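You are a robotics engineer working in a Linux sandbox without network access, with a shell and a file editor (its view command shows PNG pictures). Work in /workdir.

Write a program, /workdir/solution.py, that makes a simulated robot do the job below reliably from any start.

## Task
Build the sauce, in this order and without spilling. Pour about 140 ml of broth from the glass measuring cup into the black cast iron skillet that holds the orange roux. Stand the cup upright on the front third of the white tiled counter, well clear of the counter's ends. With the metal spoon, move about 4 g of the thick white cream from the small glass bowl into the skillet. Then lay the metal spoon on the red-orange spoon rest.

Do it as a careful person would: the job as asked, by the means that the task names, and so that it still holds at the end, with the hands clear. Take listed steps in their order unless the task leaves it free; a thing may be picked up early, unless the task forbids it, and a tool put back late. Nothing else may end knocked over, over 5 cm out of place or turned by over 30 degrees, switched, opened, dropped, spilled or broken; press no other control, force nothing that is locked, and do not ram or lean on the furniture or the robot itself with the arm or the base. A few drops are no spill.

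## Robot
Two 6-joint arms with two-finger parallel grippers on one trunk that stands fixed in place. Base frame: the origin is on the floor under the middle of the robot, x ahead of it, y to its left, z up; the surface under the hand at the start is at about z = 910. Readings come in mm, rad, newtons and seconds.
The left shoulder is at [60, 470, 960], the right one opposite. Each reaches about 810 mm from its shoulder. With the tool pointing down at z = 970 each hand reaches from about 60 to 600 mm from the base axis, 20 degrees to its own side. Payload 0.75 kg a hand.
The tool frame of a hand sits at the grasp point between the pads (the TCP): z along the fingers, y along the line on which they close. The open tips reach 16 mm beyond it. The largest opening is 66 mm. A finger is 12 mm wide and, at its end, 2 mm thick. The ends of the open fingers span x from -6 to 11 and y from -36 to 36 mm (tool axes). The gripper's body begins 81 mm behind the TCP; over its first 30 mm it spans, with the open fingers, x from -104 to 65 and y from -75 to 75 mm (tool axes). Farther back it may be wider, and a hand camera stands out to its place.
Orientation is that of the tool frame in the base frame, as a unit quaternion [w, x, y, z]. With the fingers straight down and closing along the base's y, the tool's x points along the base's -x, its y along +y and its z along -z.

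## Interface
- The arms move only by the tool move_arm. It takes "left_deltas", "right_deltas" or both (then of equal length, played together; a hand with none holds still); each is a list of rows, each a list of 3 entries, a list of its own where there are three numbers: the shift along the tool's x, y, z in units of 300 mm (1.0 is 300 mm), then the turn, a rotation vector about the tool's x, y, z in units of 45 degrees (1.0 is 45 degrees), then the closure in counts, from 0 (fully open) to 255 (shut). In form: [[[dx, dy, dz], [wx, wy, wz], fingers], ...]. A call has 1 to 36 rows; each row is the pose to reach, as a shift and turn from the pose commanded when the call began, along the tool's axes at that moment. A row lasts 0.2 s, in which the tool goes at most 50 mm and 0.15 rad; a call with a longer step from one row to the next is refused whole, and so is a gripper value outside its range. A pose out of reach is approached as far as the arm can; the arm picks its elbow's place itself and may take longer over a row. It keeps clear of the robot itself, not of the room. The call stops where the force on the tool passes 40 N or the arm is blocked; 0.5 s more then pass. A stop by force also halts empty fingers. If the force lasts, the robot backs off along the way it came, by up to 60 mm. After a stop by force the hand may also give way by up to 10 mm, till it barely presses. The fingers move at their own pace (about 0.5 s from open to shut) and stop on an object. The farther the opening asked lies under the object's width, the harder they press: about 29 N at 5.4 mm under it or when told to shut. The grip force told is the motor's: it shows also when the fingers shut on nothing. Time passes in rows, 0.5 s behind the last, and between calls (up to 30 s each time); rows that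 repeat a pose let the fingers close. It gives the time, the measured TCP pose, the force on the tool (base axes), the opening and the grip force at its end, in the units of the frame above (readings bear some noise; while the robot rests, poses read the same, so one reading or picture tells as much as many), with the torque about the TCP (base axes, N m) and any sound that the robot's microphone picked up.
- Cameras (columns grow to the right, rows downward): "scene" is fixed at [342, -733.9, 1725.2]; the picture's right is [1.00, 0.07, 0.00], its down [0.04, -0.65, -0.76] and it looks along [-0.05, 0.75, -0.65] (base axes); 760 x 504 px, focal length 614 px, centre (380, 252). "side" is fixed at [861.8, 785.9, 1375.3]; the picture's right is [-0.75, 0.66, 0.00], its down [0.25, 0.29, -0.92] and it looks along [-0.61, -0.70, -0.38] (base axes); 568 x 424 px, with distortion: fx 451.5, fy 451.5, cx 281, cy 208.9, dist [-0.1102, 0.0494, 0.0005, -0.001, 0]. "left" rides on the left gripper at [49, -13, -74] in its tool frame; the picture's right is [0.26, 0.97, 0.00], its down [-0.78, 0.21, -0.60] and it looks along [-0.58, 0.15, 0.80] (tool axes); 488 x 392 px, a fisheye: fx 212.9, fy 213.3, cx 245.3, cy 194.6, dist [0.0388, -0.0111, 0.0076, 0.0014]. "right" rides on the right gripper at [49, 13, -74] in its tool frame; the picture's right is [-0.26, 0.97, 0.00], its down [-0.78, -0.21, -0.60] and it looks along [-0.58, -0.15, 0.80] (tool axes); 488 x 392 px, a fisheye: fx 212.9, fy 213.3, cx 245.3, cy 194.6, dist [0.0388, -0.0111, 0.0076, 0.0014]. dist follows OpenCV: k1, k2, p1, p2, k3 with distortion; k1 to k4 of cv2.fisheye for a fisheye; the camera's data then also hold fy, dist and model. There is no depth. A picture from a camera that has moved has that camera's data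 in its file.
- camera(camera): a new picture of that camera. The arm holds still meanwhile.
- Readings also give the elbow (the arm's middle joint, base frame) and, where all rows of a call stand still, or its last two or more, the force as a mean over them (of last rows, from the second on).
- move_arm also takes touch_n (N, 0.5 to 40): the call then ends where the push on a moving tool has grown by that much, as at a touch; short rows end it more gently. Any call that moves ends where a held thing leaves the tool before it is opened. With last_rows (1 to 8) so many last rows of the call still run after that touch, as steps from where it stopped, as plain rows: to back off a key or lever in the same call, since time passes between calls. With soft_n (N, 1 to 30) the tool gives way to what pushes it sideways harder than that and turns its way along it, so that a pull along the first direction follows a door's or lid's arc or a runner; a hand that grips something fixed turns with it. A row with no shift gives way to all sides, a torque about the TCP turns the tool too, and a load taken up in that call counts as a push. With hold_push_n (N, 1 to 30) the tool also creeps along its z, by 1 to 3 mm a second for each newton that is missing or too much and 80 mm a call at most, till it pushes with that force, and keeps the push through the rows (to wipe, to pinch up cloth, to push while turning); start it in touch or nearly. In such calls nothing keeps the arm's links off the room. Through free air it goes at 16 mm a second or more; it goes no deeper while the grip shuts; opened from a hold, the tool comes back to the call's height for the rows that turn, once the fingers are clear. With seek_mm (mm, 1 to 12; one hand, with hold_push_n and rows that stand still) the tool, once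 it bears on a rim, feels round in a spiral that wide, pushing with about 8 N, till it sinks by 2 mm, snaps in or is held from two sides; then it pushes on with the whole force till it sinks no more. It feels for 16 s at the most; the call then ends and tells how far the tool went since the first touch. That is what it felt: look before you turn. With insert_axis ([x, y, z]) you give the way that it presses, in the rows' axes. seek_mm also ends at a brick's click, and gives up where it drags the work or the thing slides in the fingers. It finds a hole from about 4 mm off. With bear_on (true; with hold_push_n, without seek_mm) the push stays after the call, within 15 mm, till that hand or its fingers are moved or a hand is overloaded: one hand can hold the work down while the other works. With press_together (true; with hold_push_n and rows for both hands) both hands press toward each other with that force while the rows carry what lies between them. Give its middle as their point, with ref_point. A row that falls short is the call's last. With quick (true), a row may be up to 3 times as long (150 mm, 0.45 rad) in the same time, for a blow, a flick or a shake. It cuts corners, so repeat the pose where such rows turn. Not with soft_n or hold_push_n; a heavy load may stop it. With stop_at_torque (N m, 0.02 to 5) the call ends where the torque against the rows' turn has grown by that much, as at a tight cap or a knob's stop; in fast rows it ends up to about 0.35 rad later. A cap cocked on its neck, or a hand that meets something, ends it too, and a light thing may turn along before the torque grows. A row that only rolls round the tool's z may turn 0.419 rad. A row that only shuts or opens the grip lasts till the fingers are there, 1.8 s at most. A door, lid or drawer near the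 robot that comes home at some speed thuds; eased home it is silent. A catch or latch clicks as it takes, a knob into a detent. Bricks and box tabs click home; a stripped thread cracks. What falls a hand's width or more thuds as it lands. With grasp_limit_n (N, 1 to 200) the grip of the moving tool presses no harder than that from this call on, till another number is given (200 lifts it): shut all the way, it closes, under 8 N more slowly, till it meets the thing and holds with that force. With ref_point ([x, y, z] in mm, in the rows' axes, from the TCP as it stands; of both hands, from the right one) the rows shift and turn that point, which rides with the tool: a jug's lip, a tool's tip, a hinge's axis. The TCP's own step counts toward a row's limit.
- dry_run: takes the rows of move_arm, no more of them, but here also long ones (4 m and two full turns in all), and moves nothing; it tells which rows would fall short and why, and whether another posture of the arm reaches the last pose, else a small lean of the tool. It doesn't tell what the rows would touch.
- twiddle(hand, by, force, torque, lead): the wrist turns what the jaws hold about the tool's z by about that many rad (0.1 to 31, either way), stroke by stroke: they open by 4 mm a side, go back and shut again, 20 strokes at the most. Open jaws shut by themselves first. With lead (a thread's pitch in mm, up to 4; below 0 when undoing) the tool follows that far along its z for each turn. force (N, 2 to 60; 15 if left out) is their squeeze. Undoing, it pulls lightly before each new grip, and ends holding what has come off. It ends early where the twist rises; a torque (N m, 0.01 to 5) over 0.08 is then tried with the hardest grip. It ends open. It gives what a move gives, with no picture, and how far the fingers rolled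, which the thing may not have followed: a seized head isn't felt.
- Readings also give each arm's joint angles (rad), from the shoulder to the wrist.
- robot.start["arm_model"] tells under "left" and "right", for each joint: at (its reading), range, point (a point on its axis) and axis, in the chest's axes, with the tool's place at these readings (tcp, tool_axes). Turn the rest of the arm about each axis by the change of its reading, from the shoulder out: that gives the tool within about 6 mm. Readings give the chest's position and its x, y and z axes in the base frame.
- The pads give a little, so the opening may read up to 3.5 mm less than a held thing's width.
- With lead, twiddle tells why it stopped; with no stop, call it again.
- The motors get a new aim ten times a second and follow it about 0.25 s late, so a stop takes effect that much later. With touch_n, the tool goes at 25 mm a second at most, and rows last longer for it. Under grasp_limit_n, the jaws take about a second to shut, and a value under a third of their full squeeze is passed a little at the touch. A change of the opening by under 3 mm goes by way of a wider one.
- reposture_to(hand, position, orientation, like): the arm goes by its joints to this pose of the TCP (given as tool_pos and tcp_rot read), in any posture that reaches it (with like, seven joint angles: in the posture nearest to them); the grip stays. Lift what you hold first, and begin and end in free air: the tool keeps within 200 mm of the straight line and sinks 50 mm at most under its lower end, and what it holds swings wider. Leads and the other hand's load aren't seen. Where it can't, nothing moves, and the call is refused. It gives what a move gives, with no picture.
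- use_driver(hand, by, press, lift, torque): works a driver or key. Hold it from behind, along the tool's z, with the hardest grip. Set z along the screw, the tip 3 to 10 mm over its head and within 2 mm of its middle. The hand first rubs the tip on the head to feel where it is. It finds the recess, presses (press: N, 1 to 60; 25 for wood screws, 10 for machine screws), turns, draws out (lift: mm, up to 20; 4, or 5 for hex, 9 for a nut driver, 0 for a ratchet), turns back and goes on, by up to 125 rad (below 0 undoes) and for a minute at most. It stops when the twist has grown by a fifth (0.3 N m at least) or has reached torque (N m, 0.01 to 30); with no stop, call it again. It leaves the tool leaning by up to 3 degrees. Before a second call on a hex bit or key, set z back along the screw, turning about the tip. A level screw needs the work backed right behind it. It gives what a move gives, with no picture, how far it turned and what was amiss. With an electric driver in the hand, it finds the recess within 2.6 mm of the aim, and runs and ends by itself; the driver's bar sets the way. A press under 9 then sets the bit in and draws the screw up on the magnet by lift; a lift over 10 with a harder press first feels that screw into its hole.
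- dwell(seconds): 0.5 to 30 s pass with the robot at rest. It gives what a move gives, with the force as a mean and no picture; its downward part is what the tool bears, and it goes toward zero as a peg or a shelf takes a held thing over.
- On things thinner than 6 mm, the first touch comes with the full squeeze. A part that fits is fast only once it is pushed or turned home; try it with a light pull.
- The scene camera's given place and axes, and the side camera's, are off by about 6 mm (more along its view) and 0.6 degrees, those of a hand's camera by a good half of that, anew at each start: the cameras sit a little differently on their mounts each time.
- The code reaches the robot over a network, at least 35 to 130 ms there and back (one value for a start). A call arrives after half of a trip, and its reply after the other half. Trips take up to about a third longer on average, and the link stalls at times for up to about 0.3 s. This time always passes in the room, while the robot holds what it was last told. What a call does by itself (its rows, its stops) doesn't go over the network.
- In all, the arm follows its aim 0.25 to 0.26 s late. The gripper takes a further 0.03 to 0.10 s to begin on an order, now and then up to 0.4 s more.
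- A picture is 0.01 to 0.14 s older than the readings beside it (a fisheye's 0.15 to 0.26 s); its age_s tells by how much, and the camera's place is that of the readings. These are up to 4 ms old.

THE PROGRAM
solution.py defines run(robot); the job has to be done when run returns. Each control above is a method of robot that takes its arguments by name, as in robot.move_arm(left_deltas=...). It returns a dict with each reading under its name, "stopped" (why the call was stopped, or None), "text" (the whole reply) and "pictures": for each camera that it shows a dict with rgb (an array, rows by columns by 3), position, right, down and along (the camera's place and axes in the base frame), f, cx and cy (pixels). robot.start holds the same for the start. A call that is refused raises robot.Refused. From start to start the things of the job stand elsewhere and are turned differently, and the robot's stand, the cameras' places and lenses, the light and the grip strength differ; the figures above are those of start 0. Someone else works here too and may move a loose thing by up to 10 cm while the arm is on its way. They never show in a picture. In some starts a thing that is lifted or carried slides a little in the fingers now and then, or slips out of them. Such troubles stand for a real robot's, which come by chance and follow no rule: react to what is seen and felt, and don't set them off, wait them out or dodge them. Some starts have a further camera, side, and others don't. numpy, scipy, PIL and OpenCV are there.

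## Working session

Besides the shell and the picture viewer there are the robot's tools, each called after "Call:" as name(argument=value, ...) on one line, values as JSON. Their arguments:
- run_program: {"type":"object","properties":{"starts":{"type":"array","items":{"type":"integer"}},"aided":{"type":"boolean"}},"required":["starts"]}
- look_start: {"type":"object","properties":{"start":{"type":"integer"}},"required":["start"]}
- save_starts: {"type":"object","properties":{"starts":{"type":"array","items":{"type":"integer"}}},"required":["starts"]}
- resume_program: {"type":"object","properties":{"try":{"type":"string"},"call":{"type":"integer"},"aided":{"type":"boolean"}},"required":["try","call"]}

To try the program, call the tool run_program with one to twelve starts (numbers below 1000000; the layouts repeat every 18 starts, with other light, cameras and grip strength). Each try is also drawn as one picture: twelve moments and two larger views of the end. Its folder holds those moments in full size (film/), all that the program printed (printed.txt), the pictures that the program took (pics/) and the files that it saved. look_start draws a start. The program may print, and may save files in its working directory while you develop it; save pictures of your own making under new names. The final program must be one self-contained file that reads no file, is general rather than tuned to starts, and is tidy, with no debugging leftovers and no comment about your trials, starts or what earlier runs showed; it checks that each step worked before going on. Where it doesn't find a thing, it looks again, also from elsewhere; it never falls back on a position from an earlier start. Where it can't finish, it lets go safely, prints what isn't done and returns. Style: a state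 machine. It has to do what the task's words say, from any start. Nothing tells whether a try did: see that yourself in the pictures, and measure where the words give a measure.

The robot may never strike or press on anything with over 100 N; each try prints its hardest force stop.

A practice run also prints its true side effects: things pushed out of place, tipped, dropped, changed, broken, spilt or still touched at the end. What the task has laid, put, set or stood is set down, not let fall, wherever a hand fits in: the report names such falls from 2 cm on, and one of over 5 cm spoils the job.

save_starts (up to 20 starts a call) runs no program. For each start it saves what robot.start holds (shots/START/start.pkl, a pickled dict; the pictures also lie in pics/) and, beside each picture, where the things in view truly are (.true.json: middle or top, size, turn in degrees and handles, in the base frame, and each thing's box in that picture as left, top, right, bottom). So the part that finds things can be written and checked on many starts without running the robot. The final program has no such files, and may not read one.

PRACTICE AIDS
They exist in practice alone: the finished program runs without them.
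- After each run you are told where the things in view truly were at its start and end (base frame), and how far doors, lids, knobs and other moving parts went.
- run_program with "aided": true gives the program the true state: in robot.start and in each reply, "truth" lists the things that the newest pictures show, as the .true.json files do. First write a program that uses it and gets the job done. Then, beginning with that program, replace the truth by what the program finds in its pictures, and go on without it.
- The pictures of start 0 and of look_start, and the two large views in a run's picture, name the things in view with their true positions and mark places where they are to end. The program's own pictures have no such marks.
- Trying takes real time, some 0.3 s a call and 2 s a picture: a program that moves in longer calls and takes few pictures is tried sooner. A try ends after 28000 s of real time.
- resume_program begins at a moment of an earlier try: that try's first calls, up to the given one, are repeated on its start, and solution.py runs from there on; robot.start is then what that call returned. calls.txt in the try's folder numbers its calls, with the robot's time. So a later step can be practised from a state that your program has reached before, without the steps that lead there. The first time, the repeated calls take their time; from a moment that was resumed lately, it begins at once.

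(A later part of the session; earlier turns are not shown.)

```bash
cd /workdir; cat src/a_base.py src/b_arm.py
```

```text
"""Builds the sauce: pours the broth, stands the cup, adds the cream, lays the spoon on its rest.

Lengths are in mm, volumes in ml, masses in g. Named angles (yaw, pitch, roll, tilt) are in
degrees; joint angles and rotation vectors are in radians.
"""
import copy
from collections import Counter
from contextlib import suppress
from typing import Callable, NamedTuple

import cv2
import numpy as np
from scipy.spatial.transform import Rotation

BROTH_ML = 140.0
CREAM_G = 4.0
COUNTER_Z = 910.0
UP = np.array([0.0, 0.0, 1.0])


class Trouble(Exception):
    """A step did not work."""


# ---------------------------------------------------------------- geometry

def turn(vector):
    return Rotation.from_rotvec(np.asarray(vector, float)).as_matrix()


def turn_vector(matrix):
    return Rotation.from_matrix(matrix).as_rotvec()


def attitude(yaw, pitch=0.0, roll=0.0):
    """Axes whose x heads to yaw and dips by pitch, rolled about that x."""
    return Rotation.from_euler("ZYX", [yaw, pitch, roll], degrees=True).as_matrix()


def tool_axes(yaw, pitch, roll=0.0):
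    """Fingers heading to yaw and dipping by pitch; with no roll the camera is underneath."""
    return attitude(yaw, pitch + 90) @ attitude(roll)


def heading(yaw):
    return attitude(yaw)[:, 0]


def bearing(vector):
    return float(np.degrees(np.arctan2(vector[1], vector[0])))


def wrap(angle):
    return (angle + 180.0) % 360.0 - 180.0


def unit(vectors):
    return vectors / (np.linalg.norm(vectors, axis=-1, keepdims=True) + 1e-12)


def apart(a, b):
    """The level distance between two points."""
    return float(np.hypot(a[0] - b[0], a[1] - b[1]))


def grid(*ranges):
    return np.stack(np.meshgrid(*ranges), -1).reshape(-1, len(ranges)).astype(float)


def ease(count):
    t = np.arange(1, count + 1) / count
    return t * t * (3 - 2 * t)


class Pose:
    """A place and a set of axes; a @ b chains them, and pose(points) maps points."""

    def __init__(self, pos, rot=None):
        self.pos = np.array(pos, float)
        self.rot = np.eye(3) if rot is None else rot

    def __call__(self, points):
        return np.asarray(points, float) @ self.rot.T + self.pos

    def __matmul__(self, other):
        return Pose(self(other.pos), self.rot @ other.rot)

    @classmethod
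    def placing(cls, point, place, rot):
        """The pose with these axes that has one of its own points at a given place."""
        return cls(np.asarray(place, float) - rot @ np.asarray(point, float), rot)

    @classmethod
    def about(cls, point, rot, shift=(0, 0, 0)):
        """A turn about a point, and then a shift."""
        return cls.placing(point, np.add(point, shift), rot)

    def inverse(self):
        return Pose(-self.rot.T @ self.pos, self.rot.T)

    def shifted(self, shift):
        return Pose(self.pos + shift, self.rot)

    def angle_to(self, other):
        return float(np.linalg.norm(turn_vector(self.rot.T @ other.rot)))

    @property
    def yaw(self):
        return bearing(self.rot[:, 0])

    @property
    def pitch(self):
        return float(np.degrees(np.arctan2(-self.rot[2, 0], self.rot[2, 2])))


# ---------------------------------------------------------------- pictures

class View:
    """A picture of a hand's fisheye camera, with the joint angles and poses it was taken at."""

    def __init__(self, picture, angles):
        self.rgb = np.asarray(picture["rgb"], np.float32)
        self.angles, self.tool, self.pose = angles, None, None
        self.focal = np.array([picture["f"], picture.get("fy", picture["f"])])
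        self.centre = np.array([picture["cx"], picture["cy"]])
        self.dist = np.r_[1.0, picture["dist"]][::-1]
        lit = (cv2.blur(self.rgb.max(-1), (3, 3)) > 10).astype(np.uint8)
        self.clear = self.lit = cv2.erode(lit, np.ones((7, 7), np.uint8), borderValue=0) > 0

    def pixels_of(self, rays):
        across = np.hypot(rays[..., 0], rays[..., 1]) + 1e-9
        angle = np.arctan2(across, rays[..., 2])
        bent = angle * np.polyval(self.dist, angle ** 2)
        return rays[..., :2] * (bent / across)[..., None] * self.focal + self.centre

    def project(self, points):
        return self.pixels_of(self.pose.inverse()(points))

    def without(self, *bodies):
        """This view with what lies behind some bodies left out; each is the hull of its points."""
        mask = np.zeros(self.lit.shape, np.uint8)
        for points in bodies:
            cv2.fillConvexPoly(mask, cv2.convexHull(np.round(self.project(points)).astype(np.int32)), 1)
        view = copy.copy(self)
        view.clear = self.clear & (cv2.dilate(mask, np.ones((9, 9), np.uint8)) == 0)
        return view


def sample(image, pixels):
    """The image's values at an array (rows, columns, 2) of pixels; zero outside it."""
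    pixels = pixels.astype(np.float32)
    return cv2.remap(np.asarray(image, np.float32), pixels[..., 0], pixels[..., 1], cv2.INTER_LINEAR)


def straight_edges(view):
    """The planes through the camera and each straight edge: normals, lengths, middle rays."""
    grey = np.sqrt(view.rgb[..., 1:].mean(-1) * 255)
    detector = cv2.createLineSegmentDetector(cv2.LSD_REFINE_STD, 0.8, 0.6, 1.2)
    focal, half = 260.0, 300
    u, v = np.meshgrid(np.arange(-half, half + 1.0), np.arange(-half, half + 1.0))
    rays = np.dstack([u, v, np.full(u.shape, focal)])
    found = [np.zeros((0, 2, 3))]
    for aside in ([-0.45, -0.6, 0], [-0.45, 0.6, 0], [0.45, -0.6, 0], [0.45, 0.6, 0]):
        flat = sample(grey, view.pixels_of(rays @ turn(aside).T)).astype(np.uint8)
        lines = detector.detect(flat)[0]
        if lines is not None:
            ends = np.dstack([lines.reshape(-1, 2, 2) - half, np.full((len(lines), 2), focal)])
            found.append(unit(ends @ turn(aside).T))
    ends = np.concatenate(found)
    normals = np.cross(ends[:, 0], ends[:, 1])
    lengths = np.linalg.norm(normals, axis=1)
    if not len(ends):
        return normals, lengths, normals
    keep = (lengths > 0.18) & (sample(view.clear, view.pixels_of(ends)) > 0.5).all(1)
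    return unit(normals[keep]), lengths[keep], unit(ends[keep].mean(1))


# ---------------------------------------------------------------- arms

JOINTS = [0, 1, 3, 4, 5, 6]
OPEN, AJAR, NARROW, SHUT = 0, 130, 170, 255
FINGERTIP = np.array([5.3, 0.0, 16.0])
FINGER_END = np.array([[15.6, 44.2, -10], [10.4, 32.9, 16], [0.3, 32.8, 16], [-8.4, 35.0, -10]])
FINGER = np.vstack([[[-25, 95, -70], [10, 95, -55], [24, 72, -30], [25, 60, -22], [17.5, 48, -19]], FINGER_END,
                    [[-28, 39, -68], [-25, 95, -70]]])
NARROW_HAND = np.array([FINGERTIP + [across * (6 + 0.35 * back), side * (14 + 0.7 * back), -back]
                        for back in range(0, 71, 5) for across in (-1, 0, 1) for side in (-1, 0, 1)])
BODY_ROW = 330


def fit_mount(views, mount):
    """The camera's pose on the hand, from the ends of the open fingers against the brightest background."""
    view = copy.copy(views[0])
    view.pose, view.clear = mount, view.lit
    image = np.max([brightness(each) for each in views], 0)

    def moved(values):
        return mount @ Pose(values[:3], turn(values[3:]))

    def finger(side):
        outline = polyline(FINGER_END * [1, side, 1], 2.5)[::side]
        return Edge(view, image, lambda values: (mount @ moved(values).inverse())(outline), 1, 0.1)

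    fit = Fit([finger(1), finger(-1)], np.zeros(6), [3, 3, 6, 0.005, 0.005, 0.005])
    if min(fit.support) < 0.5:
        raise Trouble("the fingers do not show against the counter")
    return moved(fit.values)


def fit_offsets(chain, mount, views):
    """Six joint offsets and a turn of the camera that make the room's straight edges square."""
    spread = np.radians([0.8, 0.4, 0.4, 3.0, 3.0, 3.0, 0.2, 0.2, 0.2])
    edges = [straight_edges(view) for view in views]
    lengths = np.concatenate([length for _, length, _ in edges])
    if len(lengths) < 30:
        raise Trouble("too few straight edges are in view")

    def state(offsets):
        parts = []
        for view, (normals, _, middles) in zip(views, edges):
            tool, slope = chain.motion(view.angles + offsets[:6])
            rot = tool.rot @ turn(offsets[6:]) @ mount.rot
            planes = normals @ rot.T
            parts.append((planes, np.cross(planes[:, None], np.eye(3)) @ np.hstack([slope[3:], tool.rot]),
                          middles @ rot.T))
        planes, slopes, middles = (np.concatenate(part) for part in zip(*parts))
        return planes, slopes, np.hypot(0.0012 / lengths[:, None] * np.sqrt(1 - middles ** 2), 0.002)

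    offsets, rows = np.zeros(9), np.arange(len(lengths))
    planes, slopes, sigma = state(offsets)
    trials = np.radians(grid(*[np.arange(-10.5, 11, 1.5)] * 3))
    miss = (planes + np.einsum("nkj,tj->tnk", slopes[..., 3:6], trials)) / np.hypot(sigma, 0.016)
    offsets[3:6] = trials[(np.exp(-0.5 * miss ** 2).max(-1) @ lengths ** 1.5).argmax()]
    for step in range(25):
        planes, slopes, sigma = state(offsets)
        width = np.hypot(sigma, 0.016 * 0.8 ** step)
        axis = np.abs(planes / width).argmin(1)
        miss, width, slope = planes[rows, axis], width[rows, axis], slopes[rows, axis]
        weight = np.exp(-0.125 * (miss / width) ** 2) / width ** 2
        offsets -= np.linalg.solve((slope.T * weight) @ slope + np.diag(spread ** -2),
                                   slope.T @ (weight * miss) + offsets / spread ** 2)
    return offsets


class Chain:
    """The kinematics of one arm."""

    def __init__(self, start, side):
        model = start["arm_model"][side]
        chest = Pose(start["chest position"], np.array(start["chest axes"]).T)
        self.zero = np.array(model["at"])[JOINTS]
        self.low, self.high = np.array(model["range"])[JOINTS].T
        self.points = chest(np.array(model["point"])[JOINTS])
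        self.axes = unit(np.array(model["axis"])[JOINTS] @ chest.rot.T)
        self.tool = chest @ Pose(model["tcp"], turn(turn_vector(np.array(model["tool_axes"]).T)))
        self.shoulder = self.points[0]

    def motion(self, angles):
        """The tool's pose and its Jacobian."""
        link, axes, points = Pose([0, 0, 0]), [], []
        turns = turn(self.axes * (angles - self.zero)[:, None])
        for axis, point, rot in zip(self.axes, self.points, turns):
            axes.append(link.rot @ axis)
            points.append(link(point))
            link = link @ Pose.about(point, rot)
        tool = link @ self.tool
        return tool, np.hstack([np.cross(axes, tool.pos - points), axes]).T

    def forward(self, angles):
        return self.motion(angles)[0]

    def inverse(self, goal, seed, margin=0.0):
        """The joint angles nearest to the goal, and whether they reach it."""
        angles, scale = np.array(seed, float), np.array([300, 300, 300, 1, 1, 1.0])
        for _ in range(40):
            tool, slope = self.motion(angles)
            miss = np.r_[goal.pos - tool.pos, turn_vector(goal.rot @ tool.rot.T)] / scale
            if np.abs(miss).max() < 2e-4:
                break
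            slope = slope / scale[:, None]
            step = slope.T @ np.linalg.solve(slope @ slope.T + 1e-4 * np.eye(6), miss)
            step *= min(1, 0.4 / (np.abs(step).max() + 1e-12))
            angles = np.clip(angles + step, self.low + margin, self.high - margin)
        return angles, np.abs(miss).max() < 1e-3


class Arm:
    """Moves one hand in true coordinates, making up for joint offsets, sag and friction."""

    FRICTION_BAND = np.array([0.005, 0.011, 0.008, 0.005, 0.005, 0.006])

    def __init__(self, robot, side):
        self.robot, self.side = robot, side
        self.chain = Chain(robot.start, side)
        self.reply, self.grip = robot.start, OPEN
        self.offsets, self.calibrated = np.zeros(6), False
        self.lag = np.column_stack([np.zeros(6), self.FRICTION_BAND])
        self.lag_cov = np.array([np.diag([0.006 ** 2, 0.002 ** 2])] * 6)
        self.sense = np.zeros(6)
        self.commanded, self.aim = self.reading(), self.reading()
        picture = robot.start["pictures"][side]
        axes = turn(turn_vector(np.column_stack([picture["right"], picture["down"], picture["along"]])))
        self.mount = Pose([48.7, 13.0 if side == "right" else -13.0, -74.0], self.pose().rot.T @ axes)

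    def reading(self):
        w, x, y, z = self.reply[f"{self.side}_tcp_rot"]
        told = Pose(self.reply[f"{self.side}_tool_pos"], Rotation.from_quat([x, y, z, w]).as_matrix())
        return self.chain.inverse(told, np.array(self.reply[f"{self.side}_joint angles"])[JOINTS], -0.3)[0]

    def pose(self):
        return self.chain.forward(self.reading() + self.offsets)

    def goal(self):
        return self.chain.forward(self.aim)

    def width(self):
        return self.reply[f"{self.side}_width"]

    def look(self):
        picture = self.robot.camera(camera=self.side)["pictures"][self.side]
        view = View(picture, self.reading())
        self.place(view)
        return view

    def place(self, view):
        """Gives a view its pose, and hides the fingers in it."""
        view.tool = self.chain.forward(view.angles + self.offsets)
        view.pose = view.tool @ self.mount
        view.clear = view.lit & ~self.finger_mask(view)

    def finger_mask(self, view):
        mask = np.zeros(view.lit.shape, np.uint8)
        for side in (1, -1):
            outline = (FINGER - [0, (66 - self.width()) / 2, 0]) * [1, side, 1]
            pixels = view.project(view.tool(polyline(outline, 4)))
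            cv2.fillPoly(mask, [np.round(pixels).astype(np.int32)], 1)
        mask[BODY_ROW:] = 1
        return cv2.dilate(mask, np.ones((7, 7), np.uint8)) > 0

    def calibrate(self, views):
        """Finds the camera's place from the open fingers, and the joint offsets from the room's edges."""
        self.mount = fit_mount(views, self.mount)
        for view in views:
            self.place(view)
        found = fit_offsets(self.chain, self.mount, views)
        self.aim = self.aim + found[:6]
        self.chain.low, self.chain.high = self.chain.low + found[:6], self.chain.high + found[:6]
        self.offsets, self.calibrated = found[:6], True
        self.mount = Pose.placing(self.mount.inverse()(FINGERTIP), FINGERTIP, turn(found[6:]) @ self.mount.rot)
        for view in views:
            self.place(view)

    def solve(self, goal, margin=0.03):
        """Joint angles for a pose, elbow up; None where there are none."""
        swing = np.sign(self.chain.axes[0, 2]) * np.radians(bearing(goal.pos - self.chain.shoulder))
        for roll in (self.aim[5], -2, 0, 2):
            angles, reached = self.chain.inverse(goal, [swing, 0, 1.5, 0, 1.3, roll], margin)
            if reached and abs(angles[3]) < 2.2:
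                return angles
        return None

    def raised(self, pose, height):
        """A pose that much higher, with the fingers more upright and the hand drawn in as far as the reach needs."""
        lean, inward = np.cross(UP, pose.rot[:, 2]), unit((self.chain.shoulder - pose.pos) * [1, 1, 0])
        poses = [Pose(pose.pos + max(height, 0) * (UP + slant * inward), turn(share * lean) @ pose.rot)
                 for share, slant in ((0, 0), (0.5, 0), (1, 0), (1, 0.4))]
        return next((each for each in poses if self.solve(each, 0.05) is not None), poses[0])

    def lift(self, z, **options):
        """Goes up to a height over the counter."""
        height = COUNTER_Z + z - self.goal().pos[2]
        if height > 1:
            self.go(self.raised(self.goal(), height), **options)

    def send(self, commands, **options):
        """Plays joint commands as rows; tells whether all of them ran."""
        limit = np.array([47, 0.14]) * (3 if options.get("quick") else 1)
        rows, last = [], self.commanded
        for angles in commands:
            a, b = self.chain.forward(last), self.chain.forward(angles)
            excess = (np.array([np.linalg.norm(b.pos - a.pos), a.angle_to(b)]) / limit).max()
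            parts = 1 if excess < 1 else int(np.ceil(1.3 * excess))
            rows += [last + (angles - last) * (k + 1) / parts for k in range(parts)]
            last = angles
        for first in range(0, len(rows), 36):
            if not self.play(rows[first:first + 36], options):
                self.commanded = self.reading()
                self.aim = self.commanded + self.offsets
                self.lag_cov[:, 0, 0] += 0.01 ** 2
                return False
        return True

    def play(self, rows, options):
        """One call of the arm; tells whether it got to the last row. After a refusal the arm is read anew."""
        back = self.chain.forward(self.commanded).inverse()
        steps = [back @ self.chain.forward(angles) for angles in rows]
        deltas = [[(step.pos / 300).tolist(), (turn_vector(step.rot) * 4 / np.pi).tolist(), self.grip]
                  for step in steps]
        self.commanded = rows[-1]
        try:
            self.reply = self.robot.move_arm(**{f"{self.side}_deltas": deltas}, **options)
            return not self.reply["stopped"] and "out of reach" not in self.reply["text"]
        except self.robot.Refused as refusal:
            print(f"{self.side} arm: {refusal}")
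        for _ in range(3):
            with suppress(self.robot.Refused):
                self.reply = self.robot.dwell(seconds=0.5)
                break
        return np.abs(self.reading() - self.commanded).max() < 0.05

    def follow(self, aims, hold=1, learn=True, **options):
        """Follows true joint angles, and learns from the lag that is left at the end."""
        before = last = self.reading() + self.offsets
        commands = []
        for aim in aims:
            moved = np.abs(aim - last) > 0.0015
            self.sense = np.where(moved, np.sign(aim - last), self.sense)
            last = np.where(moved, aim, last)
            commands.append(aim - self.offsets - self.lag[:, 0] + 0.85 * self.sense * self.lag[:, 1])
        self.aim = aims[-1]
        if not self.send(commands + commands[-1:] * hold, **options):
            raise Trouble(f"the {self.side} arm was stopped ({self.reply['stopped'] or 'out of reach'})")
        if learn:
            lag = self.reading() - self.commanded
            self.lag_cov[:, 0, 0] += (0.002 + 0.01 * min(0.5, np.abs(self.aim - before)[1:].max())) ** 2
            for joint, cov in enumerate(self.lag_cov):
                row = np.array([1, -self.sense[joint]])
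                gain = cov @ row / (row @ cov @ row + 0.002 ** 2)
                self.lag[joint] += gain * (lag[joint] - row @ self.lag[joint])
                cov -= np.outer(gain, row @ cov)

    def trace(self, poses, **options):
        """Goes through tool poses, one to a row."""
        aims = [self.aim]
        for pose in poses:
            angles, reached = self.chain.inverse(pose, aims[-1])
            if not reached:
                raise Trouble(f"the {self.side} arm cannot reach {np.round(pose.pos)}")
            aims.append(angles)
        self.follow(aims[1:], **options)

    def go(self, goal, about=(0, 0, 0), step=35.0, swivel=0.11, **options):
        """Moves so that one point of the tool's frame runs along a straight line."""
        start = self.goal()
        a, b, twist = start(about), goal(about), turn_vector(start.rot.T @ goal.rot)
        way = np.linalg.norm(b - a) + np.linalg.norm(about) * np.linalg.norm(twist)
        count = int(np.ceil(1.5 * max(1, way / step, np.linalg.norm(twist) / swivel)))
        self.trace([Pose.placing(about, a + (b - a) * t, start.rot @ turn(twist * t)) for t in ease(count)],
                   **options)

    def swing(self, goal, pace=1.0):
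        """Moves through free air by the joints."""
        end = self.solve(goal)
        if end is None:
            raise Trouble(f"the {self.side} arm cannot reach {np.round(goal.pos)}")
        poses = [self.chain.forward(self.aim + (end - self.aim) * t) for t in np.linspace(0, 1, 21)]
        rows = 20 * max(max(np.linalg.norm(a.pos - b.pos) / 100, a.angle_to(b) / 0.35)
                        for a, b in zip(poses, poses[1:]))
        self.follow([self.aim + (end - self.aim) * t for t in ease(int(1.5 * rows / pace) + 2)], quick=True)

    def settle(self, within=1.5):
        """Makes up for what the hand is short of its aim; tells whether nothing was in its way."""
        for _ in range(3):
            now, goal, lag = self.pose(), self.goal(), self.lag.copy()
            short = np.linalg.norm(now.pos - goal.pos)
            if short < within and now.angle_to(goal) < 0.012:
                break
            self.follow([self.aim])
            if short > 2.5 and np.linalg.norm(self.pose().pos - now.pos) < 0.2 * short:
                self.lag = lag
                return False
        return True

    def hold_still(self, rows):
        self.send([self.commanded] * rows)

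    def set_grip(self, grip, rows=3):
        self.grip = grip
        self.hold_still(rows)
```

```bash
cd /workdir; cat src/g_job.py | head -520
```

```text
# ---------------------------------------------------------------- the job

SURVEY = [((370, 420, 1150), -10, 86, 0), ((350, 260, 1150), 20, 45, 50), ((350, 140, 1150), -30, 84, -20),
          ((350, 130, 1150), -100, 48, -120), ((400, 290, 1150), -30, 42, -160), ((360, 330, 1150), -20, 90, -100)]
SURVEY_SHIFTS = [(0, 0, 0), (-40, 70, 10), (10, -25, -20)]
TRIES = 5


class Job:
    """The state machine: each state does one step, checks it, and returns the next state."""

    def __init__(self, robot):
        self.robot = robot
        self.right, self.left = Arm(robot, "right"), Arm(robot, "left")
        self.cup = self.pan = self.left_pan = self.spoon = self.bowl = self.rest = self.cup_place = None
        self.cup_hold = self.spoon_hold = self.first_level = self.dip_z = None
        self.level, self.lip_setback, self.load, self.cream = 70.0, 0.0, 0.0, 0.0
        self.undone = ["the broth is not poured", "the cup is not stood at the front of the counter",
                       "the cream is not in the skillet", "the spoon is not on its rest"]

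    def run(self):
        state, visits, failures = self.find_spoon, Counter(), Counter()
        while state is not None:
            visits[state.__name__] += 1
            try:
                if visits[state.__name__] > 3 * TRIES:
                    raise Trouble("the job makes no headway")
                state = state()
            except (Trouble, self.robot.Refused) as trouble:
                print(f"{state.__name__}: {trouble}")
                failures[state.__name__] += 1
                resume = self.let_go()
                tries = 2 if state in (self.find_cup, self.find_spoon) else TRIES
                state = resume if failures[state.__name__] < tries else None
        print("Not done: " + "; ".join(self.undone) + "." if self.undone else "The sauce is built.")

    def let_go(self):
        """Puts down what a hand holds, clears the hand, and tells from which state the job can go on."""
        for _ in range(3):
            try:
                (self.put_spoon_back if self.cup_done() else self.put_cup_down)()
                break
            except (Trouble, self.robot.Refused) as trouble:
                print(f"while letting go: {trouble}")
        return self.find_spoon if self.cup_done() or self.spoon is None else self.find_cup

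    # ------------------------------------------------------------ looking and moving

    def park(self, arm):
        arm.swing(Pose([280, arm.chain.shoulder[1], 1160], tool_axes(0, 90)))

    def rise(self, arm):
        if arm.goal().pos[2] < COUNTER_Z + 120:
            arm.go(arm.goal() @ Pose([0, 0, -60]))
        arm.grip = OPEN
        arm.lift(220)

    def survey(self, arm, *shapes):
        """Views of the counter on the arm's side, and the things in them; if one is missing, from elsewhere."""
        side = np.sign(arm.chain.shoulder[1])
        self.park(self.left if arm is self.right else self.right)
        for shift in SURVEY_SHIFTS:
            views = []
            for place, yaw, pitch, roll in SURVEY:
                arm.swing(Pose(np.add(place, shift) * [1, side, 1], tool_axes(side * yaw, pitch, side * roll)))
                views.append(arm.look())
            try:
                if not arm.calibrated:
                    arm.calibrate(views)
                return views, *(self.find(shape, views) for shape in shapes)
            except Trouble as trouble:
                print(f"survey: {trouble}")
        raise Trouble(f"looking again on the {arm.side} has not helped")

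    @staticmethod
    def find(shape, views, guess=None, enough=0.6):
        best = max((shape.sight(view, guess, enough) for view in views), key=lambda sighting: sighting.sureness)
        if best.sureness < SURE:
            raise Trouble(f"the {shape.name} is not seen")
        return best.pose

    @staticmethod
    def hover(arm, place, short, height, pitch):
        """Brings the camera, uppermost on the hand, to a height over a place or so far short of it."""
        yaw = bearing(place - arm.chain.shoulder)
        eye = place - short * heading(yaw) + height * UP
        arm.swing(Pose.placing(arm.mount.pos, eye, tool_axes(yaw + np.copysign(20, arm.aim[5]), pitch, 180)), 0.7)

    @staticmethod
    def within_wrist_range(arm, poses_at):
        """The least turn away from the ideal heading at which the wrist reaches all of some poses on one side."""
        for swerve in sorted(range(-16, 17), key=abs):
            solutions = [arm.solve(pose, 0.07) for pose in poses_at(swerve)]
            if all(angles is not None for angles in solutions) and np.ptp([q[5] for q in solutions]) < 2:
                return swerve
        raise Trouble(f"it is out of the {arm.side} arm's reach")

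    # ------------------------------------------------------------ the broth

    def poured(self):
        return cup_volume(self.first_level or self.level) - cup_volume(self.level)

    def broth_missing(self):
        return self.poured() < 0.88 * BROTH_ML

    def cup_done(self):
        return len(self.undone) <= 2

    def find_cup(self):
        views, self.pan, self.cup = self.survey(self.right, pan_shape(self.poured()), cup_shape(self.level))
        if self.cup_place is None:
            self.cup_place = place_for_cup(views, self.cup, self.pan)
        return self.check_pan

    def check_pan(self):
        """Looks at the skillet with both hands; the left one stays, to watch it while the cup hides it."""
        self.hover(self.right, self.pan.pos, 120, 270, 50)
        self.hover(self.left, self.pan.pos, 150, 290, 48)
        self.pan = self.find(pan_shape(self.poured()), [self.right.look()], self.pan)
        self.left_pan = self.find(pan_shape(self.poured()), [self.left.look()], self.pan)
        dbg('pan', self.pan.pos, self.left_pan.pos)
        return self.check_cup

    def check_cup(self):
        """Looks straight down on the standing cup, to see what is left to do with it."""
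        for _ in range(3):
            self.hover(self.right, self.cup.pos, 0, 255, 72)
            view = self.right.look()
            self.cup = self.find(cup_shape(self.level), [view], self.cup)
            if apart(self.cup.pos, view.pose.pos) < 25:
                break
        self.cup, self.level = measure_standing_cup(view, self.cup, self.level)
        self.first_level = self.first_level or self.level
        dbg('standing', self.cup.pos, self.cup.yaw, self.level, self.poured())
        if self.broth_missing() or apart(self.cup.pos, self.cup_place) > 50:
            return self.take_cup
        print(f"{self.poured():.0f} ml of broth are poured, and the cup stands upright.")
        self.undone = self.undone[-2:]
        self.park(self.right)
        return self.take_spoon

    def take_cup(self):
        arm, shape = self.right, cup_shape(self.level)

        def grasp(swerve, back=0.0):
            return self.cup @ Pose.about(CUP_BAR, attitude(swerve)) @ CUP_GRASP @ Pose([0, 0, -back])

        swerve = self.within_wrist_range(arm, lambda turned: [grasp(turned), grasp(turned, 100)])
        if abs(arm.solve(grasp(swerve, 100))[5] - arm.aim[5]) > 1:
            arm.swing(grasp(swerve, 100).shifted(100 * UP))
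        for back, grip in ((100, OPEN), (50, AJAR)):
            arm.grip = grip
            arm.go(grasp(swerve, back))
            arm.settle(3)
            seen = shape.sight(arm.look(), self.cup, 0.4)
            dbg('before', seen.sureness, seen.pose.pos - self.cup.pos, swerve)
            if seen.sureness < 0.35 or apart(seen.pose.pos, self.cup.pos) > 12:
                self.cup = seen.pose if seen.sureness > SURE else self.cup
                self.rise(arm)
                return self.check_cup
            self.cup = Pose(seen.pose.pos, self.cup.rot)
        for push in (8, 13, 18):
            arm.go(grasp(swerve).shifted(push * heading(self.cup.yaw)), step=10, learn=False)
            arm.set_grip(SHUT, 5)
            if 2.5 < arm.width() <= 4.9:
                break
            arm.set_grip(AJAR)
        else:
            raise Trouble("the cup's handle does not come to lie behind the pads")
        hold = (Pose.about(CUP_BAR, attitude(swerve)) @ CUP_GRASP).inverse()
        seen = measure_held_cup(arm.look(), hold, self.level, 0.2, CUP_BAR, [2, 1, 2, 3, 0.4, 0.3])
        dbg('held', seen.support, seen.hold.inverse()(FINGERTIP), seen.level)
        self.cup_hold = seen.hold if seen.support > HELD_SURE else hold
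        self.cup = standing((arm.goal() @ self.cup_hold).pos, (arm.goal() @ self.cup_hold).yaw)
        self.carry_cup(self.cup.pos + 30 * UP, self.cup.yaw, step=10)
        self.watch_cup()
        if abs((CUP_GRASP @ self.cup_hold).pitch) > 8:
            raise Trouble("the cup hangs askew in the fingers")
        self.carry_cup(self.cup.pos + 80 * UP, self.cup.yaw, step=20)
        return self.pour if self.broth_missing() else self.stand_cup

    def carry_cup(self, place, yaw, **options):
        self.right.go(Pose(place, attitude(yaw)) @ self.cup_hold.inverse(), **options)

    def feel_cup(self):
        if not 1.5 < self.right.width() < 6.2:
            raise Trouble("the cup's handle has slipped from behind the pads")

    def watch_cup(self, level_spread=0.5):
        """Looks at the held cup, notes how far it has slid, and gives the broth's level."""
        self.feel_cup()
        view = self.right.look()
        seen = track_held_cup(view, self.cup_hold, self.level, level_spread)
        dbg('watch', seen.support, self.right.width(), seen.hold.inverse()(FINGERTIP), (view.tool @ seen.hold).pitch, (CUP_GRASP @ seen.hold).pitch, self.level, seen.level)
        if seen.support < HELD_SURE:
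            return self.level
        self.cup_hold = seen.hold
        return seen.level

    def watch_pan(self):
        """Takes note if the skillet has been moved since the left hand last saw it."""
        view = self.left.look().without((self.right.pose() @ self.cup_hold)(CUP_BODY))
        before, self.left_pan = self.left_pan, self.find(pan_shape(self.poured()), [view], self.left_pan)
        shift = (self.left_pan.pos - before.pos) * [1, 1, 0]
        dbg('pan shift', shift)
        self.pan = self.pan.shifted(shift)
        return np.linalg.norm(shift) > 8

    def cup_tilt(self):
        return (self.right.goal() @ self.cup_hold).pitch

    def cup_heading(self, place):
        return bearing(place - self.right.chain.shoulder) + np.copysign(13, self.right.aim[5])

    def pouring(self, tilt):
        """The tool's pose with the cup's lip over the skillet and its foot clear of the skillet's rim and handle."""
        yaw, angle = self.cup_heading(self.pan.pos), np.radians(tilt)
        lip = self.pan.pos - self.lip_setback * heading(yaw) + (64 + 96 * np.cos(angle) - 19 * np.sin(angle)) * UP
        return Pose.placing(CUP_LIP, lip, attitude(yaw, tilt)) @ self.cup_hold.inverse()

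    def bring_cup_over_pan(self):
        """Holds the cup upright, with its lip as near to the skillet's middle as the wrist can pour from."""
        for _ in range(3):
            self.feel_cup()
            for self.lip_setback in range(20, 86, 5):
                if self.right.solve(self.pouring(51), 0.02) is not None:
                    break
            dbg('setback', self.lip_setback)
            self.right.go(self.pouring(0).shifted(8 * UP), step=25)
            if not self.watch_pan():
                return
        raise Trouble("the skillet does not stay where it was seen")

    def tip_cup(self, tilt, rate):
        """Tips the cup to a tilt, at about so many degrees a second, in stages of two seconds at most."""
        start = self.cup_tilt()
        stages = int(abs(tilt - start) / rate / 2) + 1
        for stage in range(stages):
            shares = (stage + ease(int(abs(tilt - start) / rate * 5 / stages) + 2)) / stages
            last = stage == stages - 1
            self.right.trace([self.pouring(start + (tilt - start) * t) for t in shares], hold=int(last), learn=last)

    def pour(self):
        """Pours most of the broth at once and the rest in small steps, reading the level after each."""
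        self.bring_cup_over_pan()
        self.feel_cup()
        self.tip_cup(tilt_keeping(self.level) - 5, 12)
        self.watch_cup()
        tilt, pause = tilt_keeping(cup_level(cup_volume(self.level) - 0.85 * (BROTH_ML - self.poured()))), 4
        for _ in range(12):
            self.tip_cup(tilt, 6)
            self.right.hold_still(pause)
            reached = (self.right.pose() @ self.cup_hold).pitch
            self.level = min(self.level, level_kept(reached))
            self.level = self.watch_cup(3)
            missing = BROTH_ML - self.poured()
            dbg('tilted', tilt, reached, self.level, self.poured())
            if missing < 7:
                break
            tilt, pause = self.cup_tilt() + min(2.6, (missing - 4) / 13), 1
        self.tip_cup(0, 14)
        return self.stand_cup

    def stand_cup(self):
        if apart(self.cup_place, self.pan.pos) < 200:
            self.cup_place[1] = self.pan.pos[1] - 200
        self.cup = standing(self.cup_place)
        self.put_cup_down()
        return self.check_cup

    def put_cup_down(self):
        """Sets the held cup upright at the place of self.cup, and takes the hand off it."""
        arm = self.right
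        if self.cup_hold is not None and arm.width() > 1.5:
            if self.cup_tilt() > 12:
                self.level = min(self.level, level_kept(self.cup_tilt()))
                self.tip_cup(0, 14)
            place, yaw = self.cup.pos, self.cup_heading(self.cup.pos)
            self.carry_cup(place + 80 * UP, yaw, step=25)
            self.carry_cup(place + 30 * UP, yaw, step=20)
            with suppress(Trouble):
                self.level = self.watch_cup(2)
            self.carry_cup(place + 12 * UP, yaw, step=12)
            with suppress(Trouble):
                self.carry_cup(place - 4 * UP, yaw, step=6, learn=False)
            self.cup = standing(place, yaw)
        self.cup_hold = None
        if arm.grip == SHUT:
            arm.set_grip(AJAR)
            arm.go(arm.goal() @ Pose([0, 0, -50]), step=20)
        self.rise(arm)

    # ------------------------------------------------------------ the cream

    def cream_missing(self):
        return self.cream < 0.7 * CREAM_G

    def find_spoon(self):
        _, self.spoon, self.rest, self.bowl = self.survey(self.left, SPOON, REST, BOWL)
        return self.take_spoon if self.cup_done() else self.find_cup

    def at_spoon(self, spoon, height, grasp=SPOON_GRASP):
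        """The tool's pose for a spoon that lies so, or above it, turned as little as the wrist needs."""
        arm = self.left

        def poses_at(swerve):
            tool = spoon @ Pose.about(grasp(FINGERTIP), attitude(swerve)) @ grasp
            return [tool, arm.raised(tool, 130)]

        tool = poses_at(self.within_wrist_range(arm, poses_at))[0]
        return arm.raised(tool, height) if height > 0 else tool.shifted(height * UP)

    def move_left(self, goal, **options):
        """Goes straight where the wrist's range allows it, and else round by the joints, high up."""
        arm = self.left
        end = arm.solve(goal)
        if end is None or abs(end[5] - arm.aim[5]) > 0.8 or arm.goal().angle_to(goal) > 0.8:
            arm.lift(145)
            arm.swing(arm.raised(goal, COUNTER_Z + 145 - goal.pos[2]), 0.7)
        arm.go(goal, **options)

    def vessels(self):
        return [(self.bowl.pos, 58, 45), (self.left_pan.pos, 130, 52)]

    def room_for(self, spoon, grasp):
        return clearance((spoon @ grasp)(NARROW_HAND), self.vessels())

    def lies_well(self, spoon, margin):
        """Whether the hand has the room and the reach to lift a spoon that lies so."""
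        tools = (spoon @ Pose.about(SPOON_PINCH, attitude(swerve)) @ SPOON_GRASP for swerve in (0, 15))
        return (min(clearance(spoon(SPOON_BODY), self.vessels()), self.room_for(spoon, SPOON_GRASP)) > margin
                and any(self.left.solve(tool.shifted((30 + 2 * margin) * UP), 0.07) is not None for tool in tools))

    def choose_grasp(self):
        """The proper grasp if the spoon lies well; else one to pull it by that keeps off bowl and skillet."""
        if self.lies_well(self.spoon, 2):
            return SPOON_GRASP
        for grasp in sorted(SPOON_PULLS, key=lambda each: -min(6, self.room_for(self.spoon, each))):
            with suppress(Trouble):
                self.at_spoon(self.spoon, 0, grasp)
                if self.room_for(self.spoon, grasp) > -4:
                    return grasp
        raise Trouble("the hand cannot get at the spoon")

    def look_at_spoon(self, height, grasp):
        """Looks at the lying spoon from a height; tells whether it still lies where it did."""
        arm = self.left
        arm.grip = OPEN if height > 100 else NARROW
        self.move_left(self.at_spoon(self.spoon, height, grasp))
        arm.settle(4 if height > 20 else 1.5)
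        view = arm.look()
        if height > 100:
            with suppress(Trouble):
                self.bowl = self.find(BOWL, [view], self.bowl, 0.4)
        seen = SPOON.sight(view, standing(self.spoon.pos, self.spoon.yaw) if height > 100 else self.spoon)
        dbg('lying', height, seen.sureness, seen.pose.pos, seen.pose.yaw, self.bowl.pos, self.room_for(seen.pose, grasp), ([SPOON_GRASP] + SPOON_PULLS).index(grasp))
        if seen.sureness < SURE:
            if height > 100:
                raise Trouble("the spoon is not seen")
            return False
        before, self.spoon = self.spoon, seen.pose
        return apart(before.pos, self.spoon.pos) < (20 if height > 100 else 8) and before.angle_to(self.spoon) < 0.2

    def take_spoon(self):
        """Comes down on the spoon in stages, and begins again from above if it has been moved."""
        for _ in range(5):
            self.left.lift(130)
            if not self.look_at_spoon(130, self.choose_grasp()):
                continue
            grasp = self.choose_grasp()
            if all(self.look_at_spoon(height, grasp) for height in ([45, 16] if grasp is SPOON_GRASP else [45])):
                return self.pinch_spoon if grasp is SPOON_GRASP else self.pull_spoon_clear(grasp)
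        raise Trouble("the spoon does not stay where it was seen")

    def pull_spoon_clear(self, grasp):
        """Draws the spoon over the counter to the nearest place where it can be taken properly."""
        arm, front = self.left, self.cup_place[0] - CUP_SETBACK
        tool, radial = self.at_spoon(self.spoon, 0, grasp), self.spoon.pos - arm.chain.shoulder
        rest = [(self.rest([x, 0, 0]), radius, 20) for x, radius in REST_DRUMS]
        for shift in sorted(grid(range(-90, 91, 10), range(-90, 91, 10), [0]), key=np.linalg.norm):
            pull = Pose.about(self.spoon.pos, attitude(bearing(radial + shift) - bearing(radial)), shift)
            spoon = pull @ self.spoon
            if (spoon([[-35, 0, 0], SPOON_DISH])[:, 0].min() > front + 25 and clearance(spoon(SPOON_BODY), rest) > 3
                    and self.lies_well(spoon, 12) and arm.chain.inverse(pull @ tool, arm.aim, 0.02)[1]):
                break
        else:
            raise Trouble("there is no room to take the spoon")
        dbg('pull', shift)
        arm.go(tool, step=10)
        arm.settle(1.5)
        arm.set_grip(SHUT, 4)
        arm.go((pull @ tool).shifted(3 * UP), step=10)
        arm.go(pull @ tool, learn=False)
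        self.spoon = spoon
        self.put_spoon_back()
        return self.take_spoon

    def pinch_spoon(self):
        """Shuts the fingers on the spoon's neck, each time lower, until it lies behind the pads; then lifts it."""
        arm, height = self.left, 0.0
        for _ in range(6):
            arm.go(self.at_spoon(self.spoon, height), step=8)
            if not arm.settle(1.2):
                height += max(0.0, arm.pose().pos[2] - arm.goal().pos[2]) + 1
                continue
            arm.set_grip(SHUT, 4)
            if arm.width() < 3.8:
                break
            height += 2 if arm.width() > 7 else -1.6
            arm.set_grip(NARROW)
        else:
            raise Trouble("the spoon's neck does not come to lie behind the pads")
        self.spoon_hold = SPOON_GRASP.inverse()
        arm.go(arm.goal().shifted(18 * UP), step=12)
        self.watch_spoon(SPOON_SLIDE[1:])
        arm.lift(135)
        return self.scoop if self.cream_missing() else self.lay_spoon

    def watch_spoon(self, spreads=SPOON_SLIDE):
        """Looks at the held spoon and notes how far it has slid; gives the view, and the view without the spoon."""
        if not 2.2 < self.left.width() < 4.3:
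            raise Trouble("the spoon's neck is not behind the pads")
        view = self.left.look()
        for spread in spreads:
            hold, support = measure_held_spoon(view, self.spoon_hold, spread)
            if support > 0.65:
                break
        dbg('spoon', support, self.left.width(), (SPOON_GRASP @ hold)(SPOON_TIP), (SPOON_GRASP @ hold).pitch, np.degrees(turn_vector((SPOON_GRASP @ hold).rot))[0])
        if support < 0.45 or abs((SPOON_GRASP @ hold).pitch) > 10:
            raise Trouble("the spoon has turned in the fingers")
        self.spoon_hold = hold
        return view, view.without(*[(view.tool @ hold)(outline.points) for outline in SPOON.outlines])

    def spooning(self, point, place, yaw, tilt, roll=0.0):
        """The tool's pose with a point of the spoon at a place."""
        return Pose.placing(point, place, attitude(yaw, tilt, roll)) @ self.spoon_hold.inverse()

    def spoon_heading(self, place):
        return bearing(place - self.left.chain.shoulder) + 34

    def in_bowl(self, ahead, height, tilt):
        """The tool's pose with the spoon's tip so far beyond the bowl's middle and so high over the cream."""
        yaw = self.spoon_heading(self.bowl.pos)
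        return self.spooning(SPOON_TIP, self.bowl.pos + ahead * heading(yaw) + (CREAM_Z + height) * UP, yaw, tilt)

    def over(self, place, tilt, roll=0.0):
        """The tool's pose with the spoon's head well over a place on the counter."""
        return self.spooning(SPOON_DISH, place + 115 * UP, self.spoon_heading(place) - 0.5 * roll, tilt, roll)

    def watch_bowl(self):
        """Brings the spoon's tip close over the cream, and makes sure of the bowl's place on the way."""
        for _ in range(3):
            if self.dip_z is None:
                self.move_left(self.over(self.bowl.pos + 75 * heading(self.spoon_heading(self.bowl.pos) + 90), 8))
                self.bowl = self.find(BOWL, [self.watch_spoon()[1]], self.bowl, 0.4)
                self.left.go(self.in_bowl(26, 58, 18), about=self.spoon_hold(SPOON_TIP), hold=0, learn=False)
            self.left.go(self.in_bowl(26, 16, 30), about=self.spoon_hold(SPOON_TIP))
            seen = BOWL.fit(self.watch_spoon()[1], self.bowl)
            dbg('bowl', seen.support, seen.pose.pos - self.bowl.pos)
            if seen.support > 0.35:
                self.bowl = seen.pose
                self.dip_z = self.dip_z or self.bowl.pos[2] + CREAM_Z - DIP_DEPTH
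                return
            self.dip_z = None
        raise Trouble("the bowl does not stay where it was seen")

    def dip(self):
        """Dips the spoon, raises its tip to dip_z, and brings it out briskly, as the cream slides off a slow one."""
        arm, depth = self.left, float(np.clip(self.bowl.pos[2] + CREAM_Z - self.dip_z, 3, 15))
        arm.trace([self.in_bowl(26 + 3 * t, 16 - (19 + depth) * t, 30) for t in [*ease(5), 1, 1]]
                  + [self.in_bowl(29, 3 * t - 3 - depth, 30) for t in ease(3)], hold=3, learn=False)
        dbg('dipped', self.dip_z, (arm.pose() @ self.spoon_hold)(SPOON_TIP)[2], self.bowl.pos[2] + CREAM_Z)
        arm.trace([self.in_bowl(30, 45 - depth, 22), self.in_bowl(32, 55, 3), self.in_bowl(33, 68, -8),
                   self.in_bowl(33, 76, -14)], hold=7, learn=False, quick=True)

    def weigh_cream(self):
        self.load = cream_on_spoon(self.watch_spoon()[0], self.spoon_hold)
        dbg('load', self.load)
        return self.load

    def scoop(self):
        """Dips the spoon, deeper or less deep, until it bears the cream that is missing, and lets that settle in it."""
        wanted, self.dip_z = CREAM_G - self.cream, None
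        for attempt in range(8):
            self.watch_bowl()
            self.dip()
            if abs(self.weigh_cream() - wanted) < 0.55 + 0.08 * attempt:
                self.carry_spoon(self.bowl.pos + 15 * UP, -28, hold=20)
                self.carry_spoon(self.bowl.pos, -8)
                if abs(self.weigh_cream() - wanted) < 0.75 + 0.08 * attempt:
                    return self.drop_cream
            self.dip_z += float(np.clip((self.load - wanted) / GRAMS_PER_MM, -2, 2))
        raise Trouble("the spoon does not take up the right amount of cream")

    def carry_spoon(self, place, tilt, roll=0.0, **options):
        self.left.go(self.over(place, tilt, roll), about=self.spoon_hold(SPOON_DISH), **{"swivel": 0.13, **options})

    def empty_spoon(self, place):
        """Rolls the spoon on its side over a place until the cream has dropped off."""
        for _ in range(3):
            self.carry_spoon(place, 0, 90, hold=16)
            self.carry_spoon(place, -8, swivel=0.28, quick=True)
            if self.weigh_cream() < 0.5:
                return
        raise Trouble("the cream does not leave the spoon")

    def drop_place(self):
        """A place in the near half of the skillet that the spoon can be brought over."""
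        inward = unit((self.left.chain.shoulder - self.left_pan.pos) * [1, 1, 0])
        places = [self.left_pan.pos + way * inward for way in (42, 52, 62, 72)]
        return next((at for at in places if self.left.solve(self.over(at, -8), 0.15) is not None), places[-1])

    def drop_cream(self):
        for _ in range(3):
            before, place = self.left_pan.pos, self.drop_place()
            self.carry_spoon(place, -8)
            view, around = self.watch_spoon()
            self.left_pan = self.find(pan_shape(self.poured()), [around], self.left_pan, 0.3)
```

```bash
cd /workdir; sed -n 520,600p src/g_job.py; cat src/x8.py src/x9.py; cat src/z_rec.py
```

```text
            self.left_pan = self.find(pan_shape(self.poured()), [around], self.left_pan, 0.3)
            dbg('pan', self.left_pan.pos - before)
            if apart(before, self.left_pan.pos) < 20:
                break
        else:
            raise Trouble("the skillet does not stay where it was seen")
        self.load = (self.load + (cream_on_spoon(view, self.spoon_hold) or self.load)) / 2
        dbg('load', self.load)
        self.cream += self.load
        self.empty_spoon(place)
        if self.cream_missing():
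            return self.scoop
        print(f"{self.cream:.1f} g of cream are in the skillet.")
        self.undone = self.undone[-1:]
        return self.lay_spoon

    def laying_grasp(self):
        """The tool on the spoon, at its first slant: a spoon that has turned is turned back by what it is laid on."""
        return Pose.placing(FINGERTIP, self.spoon_hold.inverse()(FINGERTIP), SPOON_GRASP.rot)

    def lay_spoon(self):
        arm, heights = self.left, [130, 55]
        for _ in range(8):
            self.move_left(self.at_spoon(self.rest, heights[0], self.laying_grasp()))
            _, around = self.watch_spoon()
            before, self.rest = self.rest, self.find(REST, [around], self.rest, 0.3)
            if apart(before.pos, self.rest.pos) > 25 or before.angle_to(self.rest) > 0.2:
                arm.lift(140)
                heights = [130, 55]
            elif len(heights) > 1:
                heights.pop(0)
            else:
                break
        else:
            raise Trouble("the spoon rest does not stay where it was seen")
        self.spoon = self.rest.shifted(4 * UP)
        self.put_spoon_back()
        return self.check_spoon

    def put_spoon_back(self):
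        """Lays the held spoon at the pose of self.spoon, and takes the hand off it."""
        arm = self.left
        if self.spoon_hold is not None and arm.width() > 0.8:
            if self.load > 0.5:
                self.load = 0.0
                self.carry_spoon(self.bowl.pos, -8)
                self.empty_spoon(self.bowl.pos)
            grasp = self.laying_grasp()
            if apart(arm.goal().pos, self.spoon.pos) > 50:
                self.move_left(self.at_spoon(self.spoon, 130, grasp))
            arm.go(self.at_spoon(self.spoon, 22, grasp), step=15)
            with suppress(Trouble):
                arm.go(self.at_spoon(self.spoon, -1, grasp), step=8, learn=False)
        self.spoon_hold = None
        if arm.grip == SHUT:
            arm.set_grip(185)
        arm.lift(70, step=15)
        arm.grip = OPEN
        arm.lift(150)

    def check_spoon(self):
        view = self.left.look()
        self.rest = self.find(REST, [view], self.rest)
        place = self.rest @ Pose(SPOON_DISH)
        if apart(self.find(SPOON_ON_RED, [view], place).pos, place.pos) > 22:
            raise Trouble("the spoon does not lie on its rest")
        self.undone = []
        with suppress(Trouble):
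            self.park(self.left)


def run(robot):
    Job(robot).run()


def _run(robot):
    job = Job(robot); arm = job.left
    job.park = lambda a: None
    job.find_spoon()
    t = TRUTH['cast iron skillet']
    job.left_pan = standing(np.array(t['centre'][:2]) - 66 * heading(t['yaw'])[:2])
    job.cup_place = job.bowl.pos * [1, 0, 1] - [20, 250, 0]
    state = job.take_spoon
    while state != job.drop_cream:
        state = state()
    a = job.load
    job.carry_spoon(job.drop_place(), -8)
    b = cream_on_spoon(job.watch_spoon()[0], job.spoon_hold)
    spot = job.spoon.pos
    job.carry_spoon(spot, -8)
    c = cream_on_spoon(job.watch_spoon()[0], job.spoon_hold)
    job.empty_spoon(spot)
    print('RES', round(a, 2), round(b, 2), round(c, 2))


def _run(robot):
    job = Job(robot); arm = job.left
    job.park = lambda a: None
    t = TRUTH['cast iron skillet']
    job.left_pan = standing(np.array(t['centre'][:2]) - 66 * heading(t['yaw'])[:2])
    job.cup_place = np.array(TRUTH['prep bowl']['centre']) * [1, 0, 1] - [20, 250, 0]
    job.undone = job.undone[-2:]
    job.run()


# ================================================================ development wrapper
import pickle as _pickle, time as _time, traceback as _tb, inspect as _inspect
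np.set_printoptions(suppress=True, linewidth=220, precision=2)
LOG = []
JOBS = []
_NAMES = ('measuring cup', 'spoon', 'prep bowl', 'spoon rest', 'cast iron skillet', 'front counter')
TRUTH = {}
_OUT = []
_print = print
def dbg(*a):
    if not _OUT: _OUT.append(open('debug.txt', 'w'))
    _print(*[round(float(x), 2) if isinstance(x, (float, np.floating)) else x for x in a], file=_OUT[0], flush=True)
def print(*a):
    _print(*a); dbg('>>>', *a)
def _tag():
    f = _inspect.currentframe(); out = []
    while f:
        if isinstance(f.f_locals.get('self'), Job) and f.f_code.co_name not in ('run', '<lambda>'): out.append(f.f_code.co_name)
        f = f.f_back
    return '.'.join(out[::-1])
def _state():
    j = JOBS[0]; o = {}
    for k, v in j.__dict__.items():
        if isinstance(v, Pose): o[k] = (v.pos.copy(), v.rot.copy())
        elif isinstance(v, (float, np.floating, np.ndarray)): o[k] = v
    return o


class Recorder:
    def __init__(s, robot):
        s._r = robot; s.start = robot.start; s.Refused = robot.Refused; s.n = 0; s.note(robot.start)

    def note(s, r):
        for t in r.get('truth') or []:
            if t['name'] in _NAMES: TRUTH[t['name']] = t

    def __getattr__(s, name):
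        def call(**kw):
            t = _time.time(); r = getattr(s._r, name)(**kw); s.n += 1; s.note(r)
            LOG.append(dict(kind=name, n=s.n, kw=kw, wall=_time.time() - t, tag=_tag(), r=dict(r)))
            if name != 'camera':
                extra = [l for l in r['text'].split('\n') if not l.startswith(('time', 'left_', 'right_', 'chest', 'left joints', 'right joints'))]
                if extra: dbg('   #', s.n, extra)
            return r
        return call


_look, _follow, _grip, _init = Arm.look, Arm.follow, Arm.set_grip, Job.__init__
def _short(n):
    t = TRUTH.get(n)
    return t and (t['centre'], t['yaw'], t['tilt'], t['foot_top_z'][0])
def look(s, *a, **k):
    v = _look(s, *a, **k)
    LOG[-1].update(side=s.side, pos=v.pose.pos, rot=v.pose.rot, reading=s.reading(), offsets=s.offsets.copy(), mount=(s.mount.pos.copy(), s.mount.rot.copy()), truth=dict(TRUTH), width=s.width(), job=_state())
    dbg(f"   [pic {sum(e['kind']=='camera' for e in LOG)-1} call {LOG[-1]['n']} {s.side} {LOG[-1]['tag']}]", _short('spoon' if s.side == 'left' else 'measuring cup'))
    return v
def show(s):
    p, g = s.pose(), s.goal(); r = s.reply; e = LOG[-1]
    e.update(side=s.side, pos=p.pos, rot=p.rot, truth=dict(TRUTH))
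    dbg(f"   #{e['n']} t={r['time']} w{e['wall']:.0f} {s.side[0]} {e['tag']} aim {np.round(g.pos,1)} err {np.round(p.pos-g.pos,1)} rot {np.round(np.degrees(turn_vector(p.rot@g.rot.T)),1)} F {r[s.side+'_force']} w {s.width()} q {np.round(s.aim,2)}", _short('spoon' if s.side == 'left' else 'measuring cup'))
def follow(s, *a, **k):
    _follow(s, *a, **k); show(s)
def set_grip(s, *a, **k):
    _grip(s, *a, **k); show(s)
def init(s, robot):
    _init(s, robot); JOBS[:] = [s]
Arm.look, Arm.follow, Arm.set_grip, Job.__init__ = look, follow, set_grip, init
_run = run
def run(robot):
    t = _time.time()
    try:
        _run(Recorder(robot))
    except Exception:
        print(_tb.format_exc()[-900:])
    finally:
        _pickle.dump(LOG, open('log.pkl', 'wb')); _pickle.dump(dict(globals().get('START') or robot.start), open('start.pkl', 'wb'))
        _pickle.dump({a.side: (a.offsets, a.mount.pos, a.mount.rot) for a in (JOBS[0].left, JOBS[0].right)}, open('cal.pkl', 'wb'))
        print('wall', round(_time.time() - t), 'began', _time.strftime('%H:%M:%S', _time.gmtime(t)))
```

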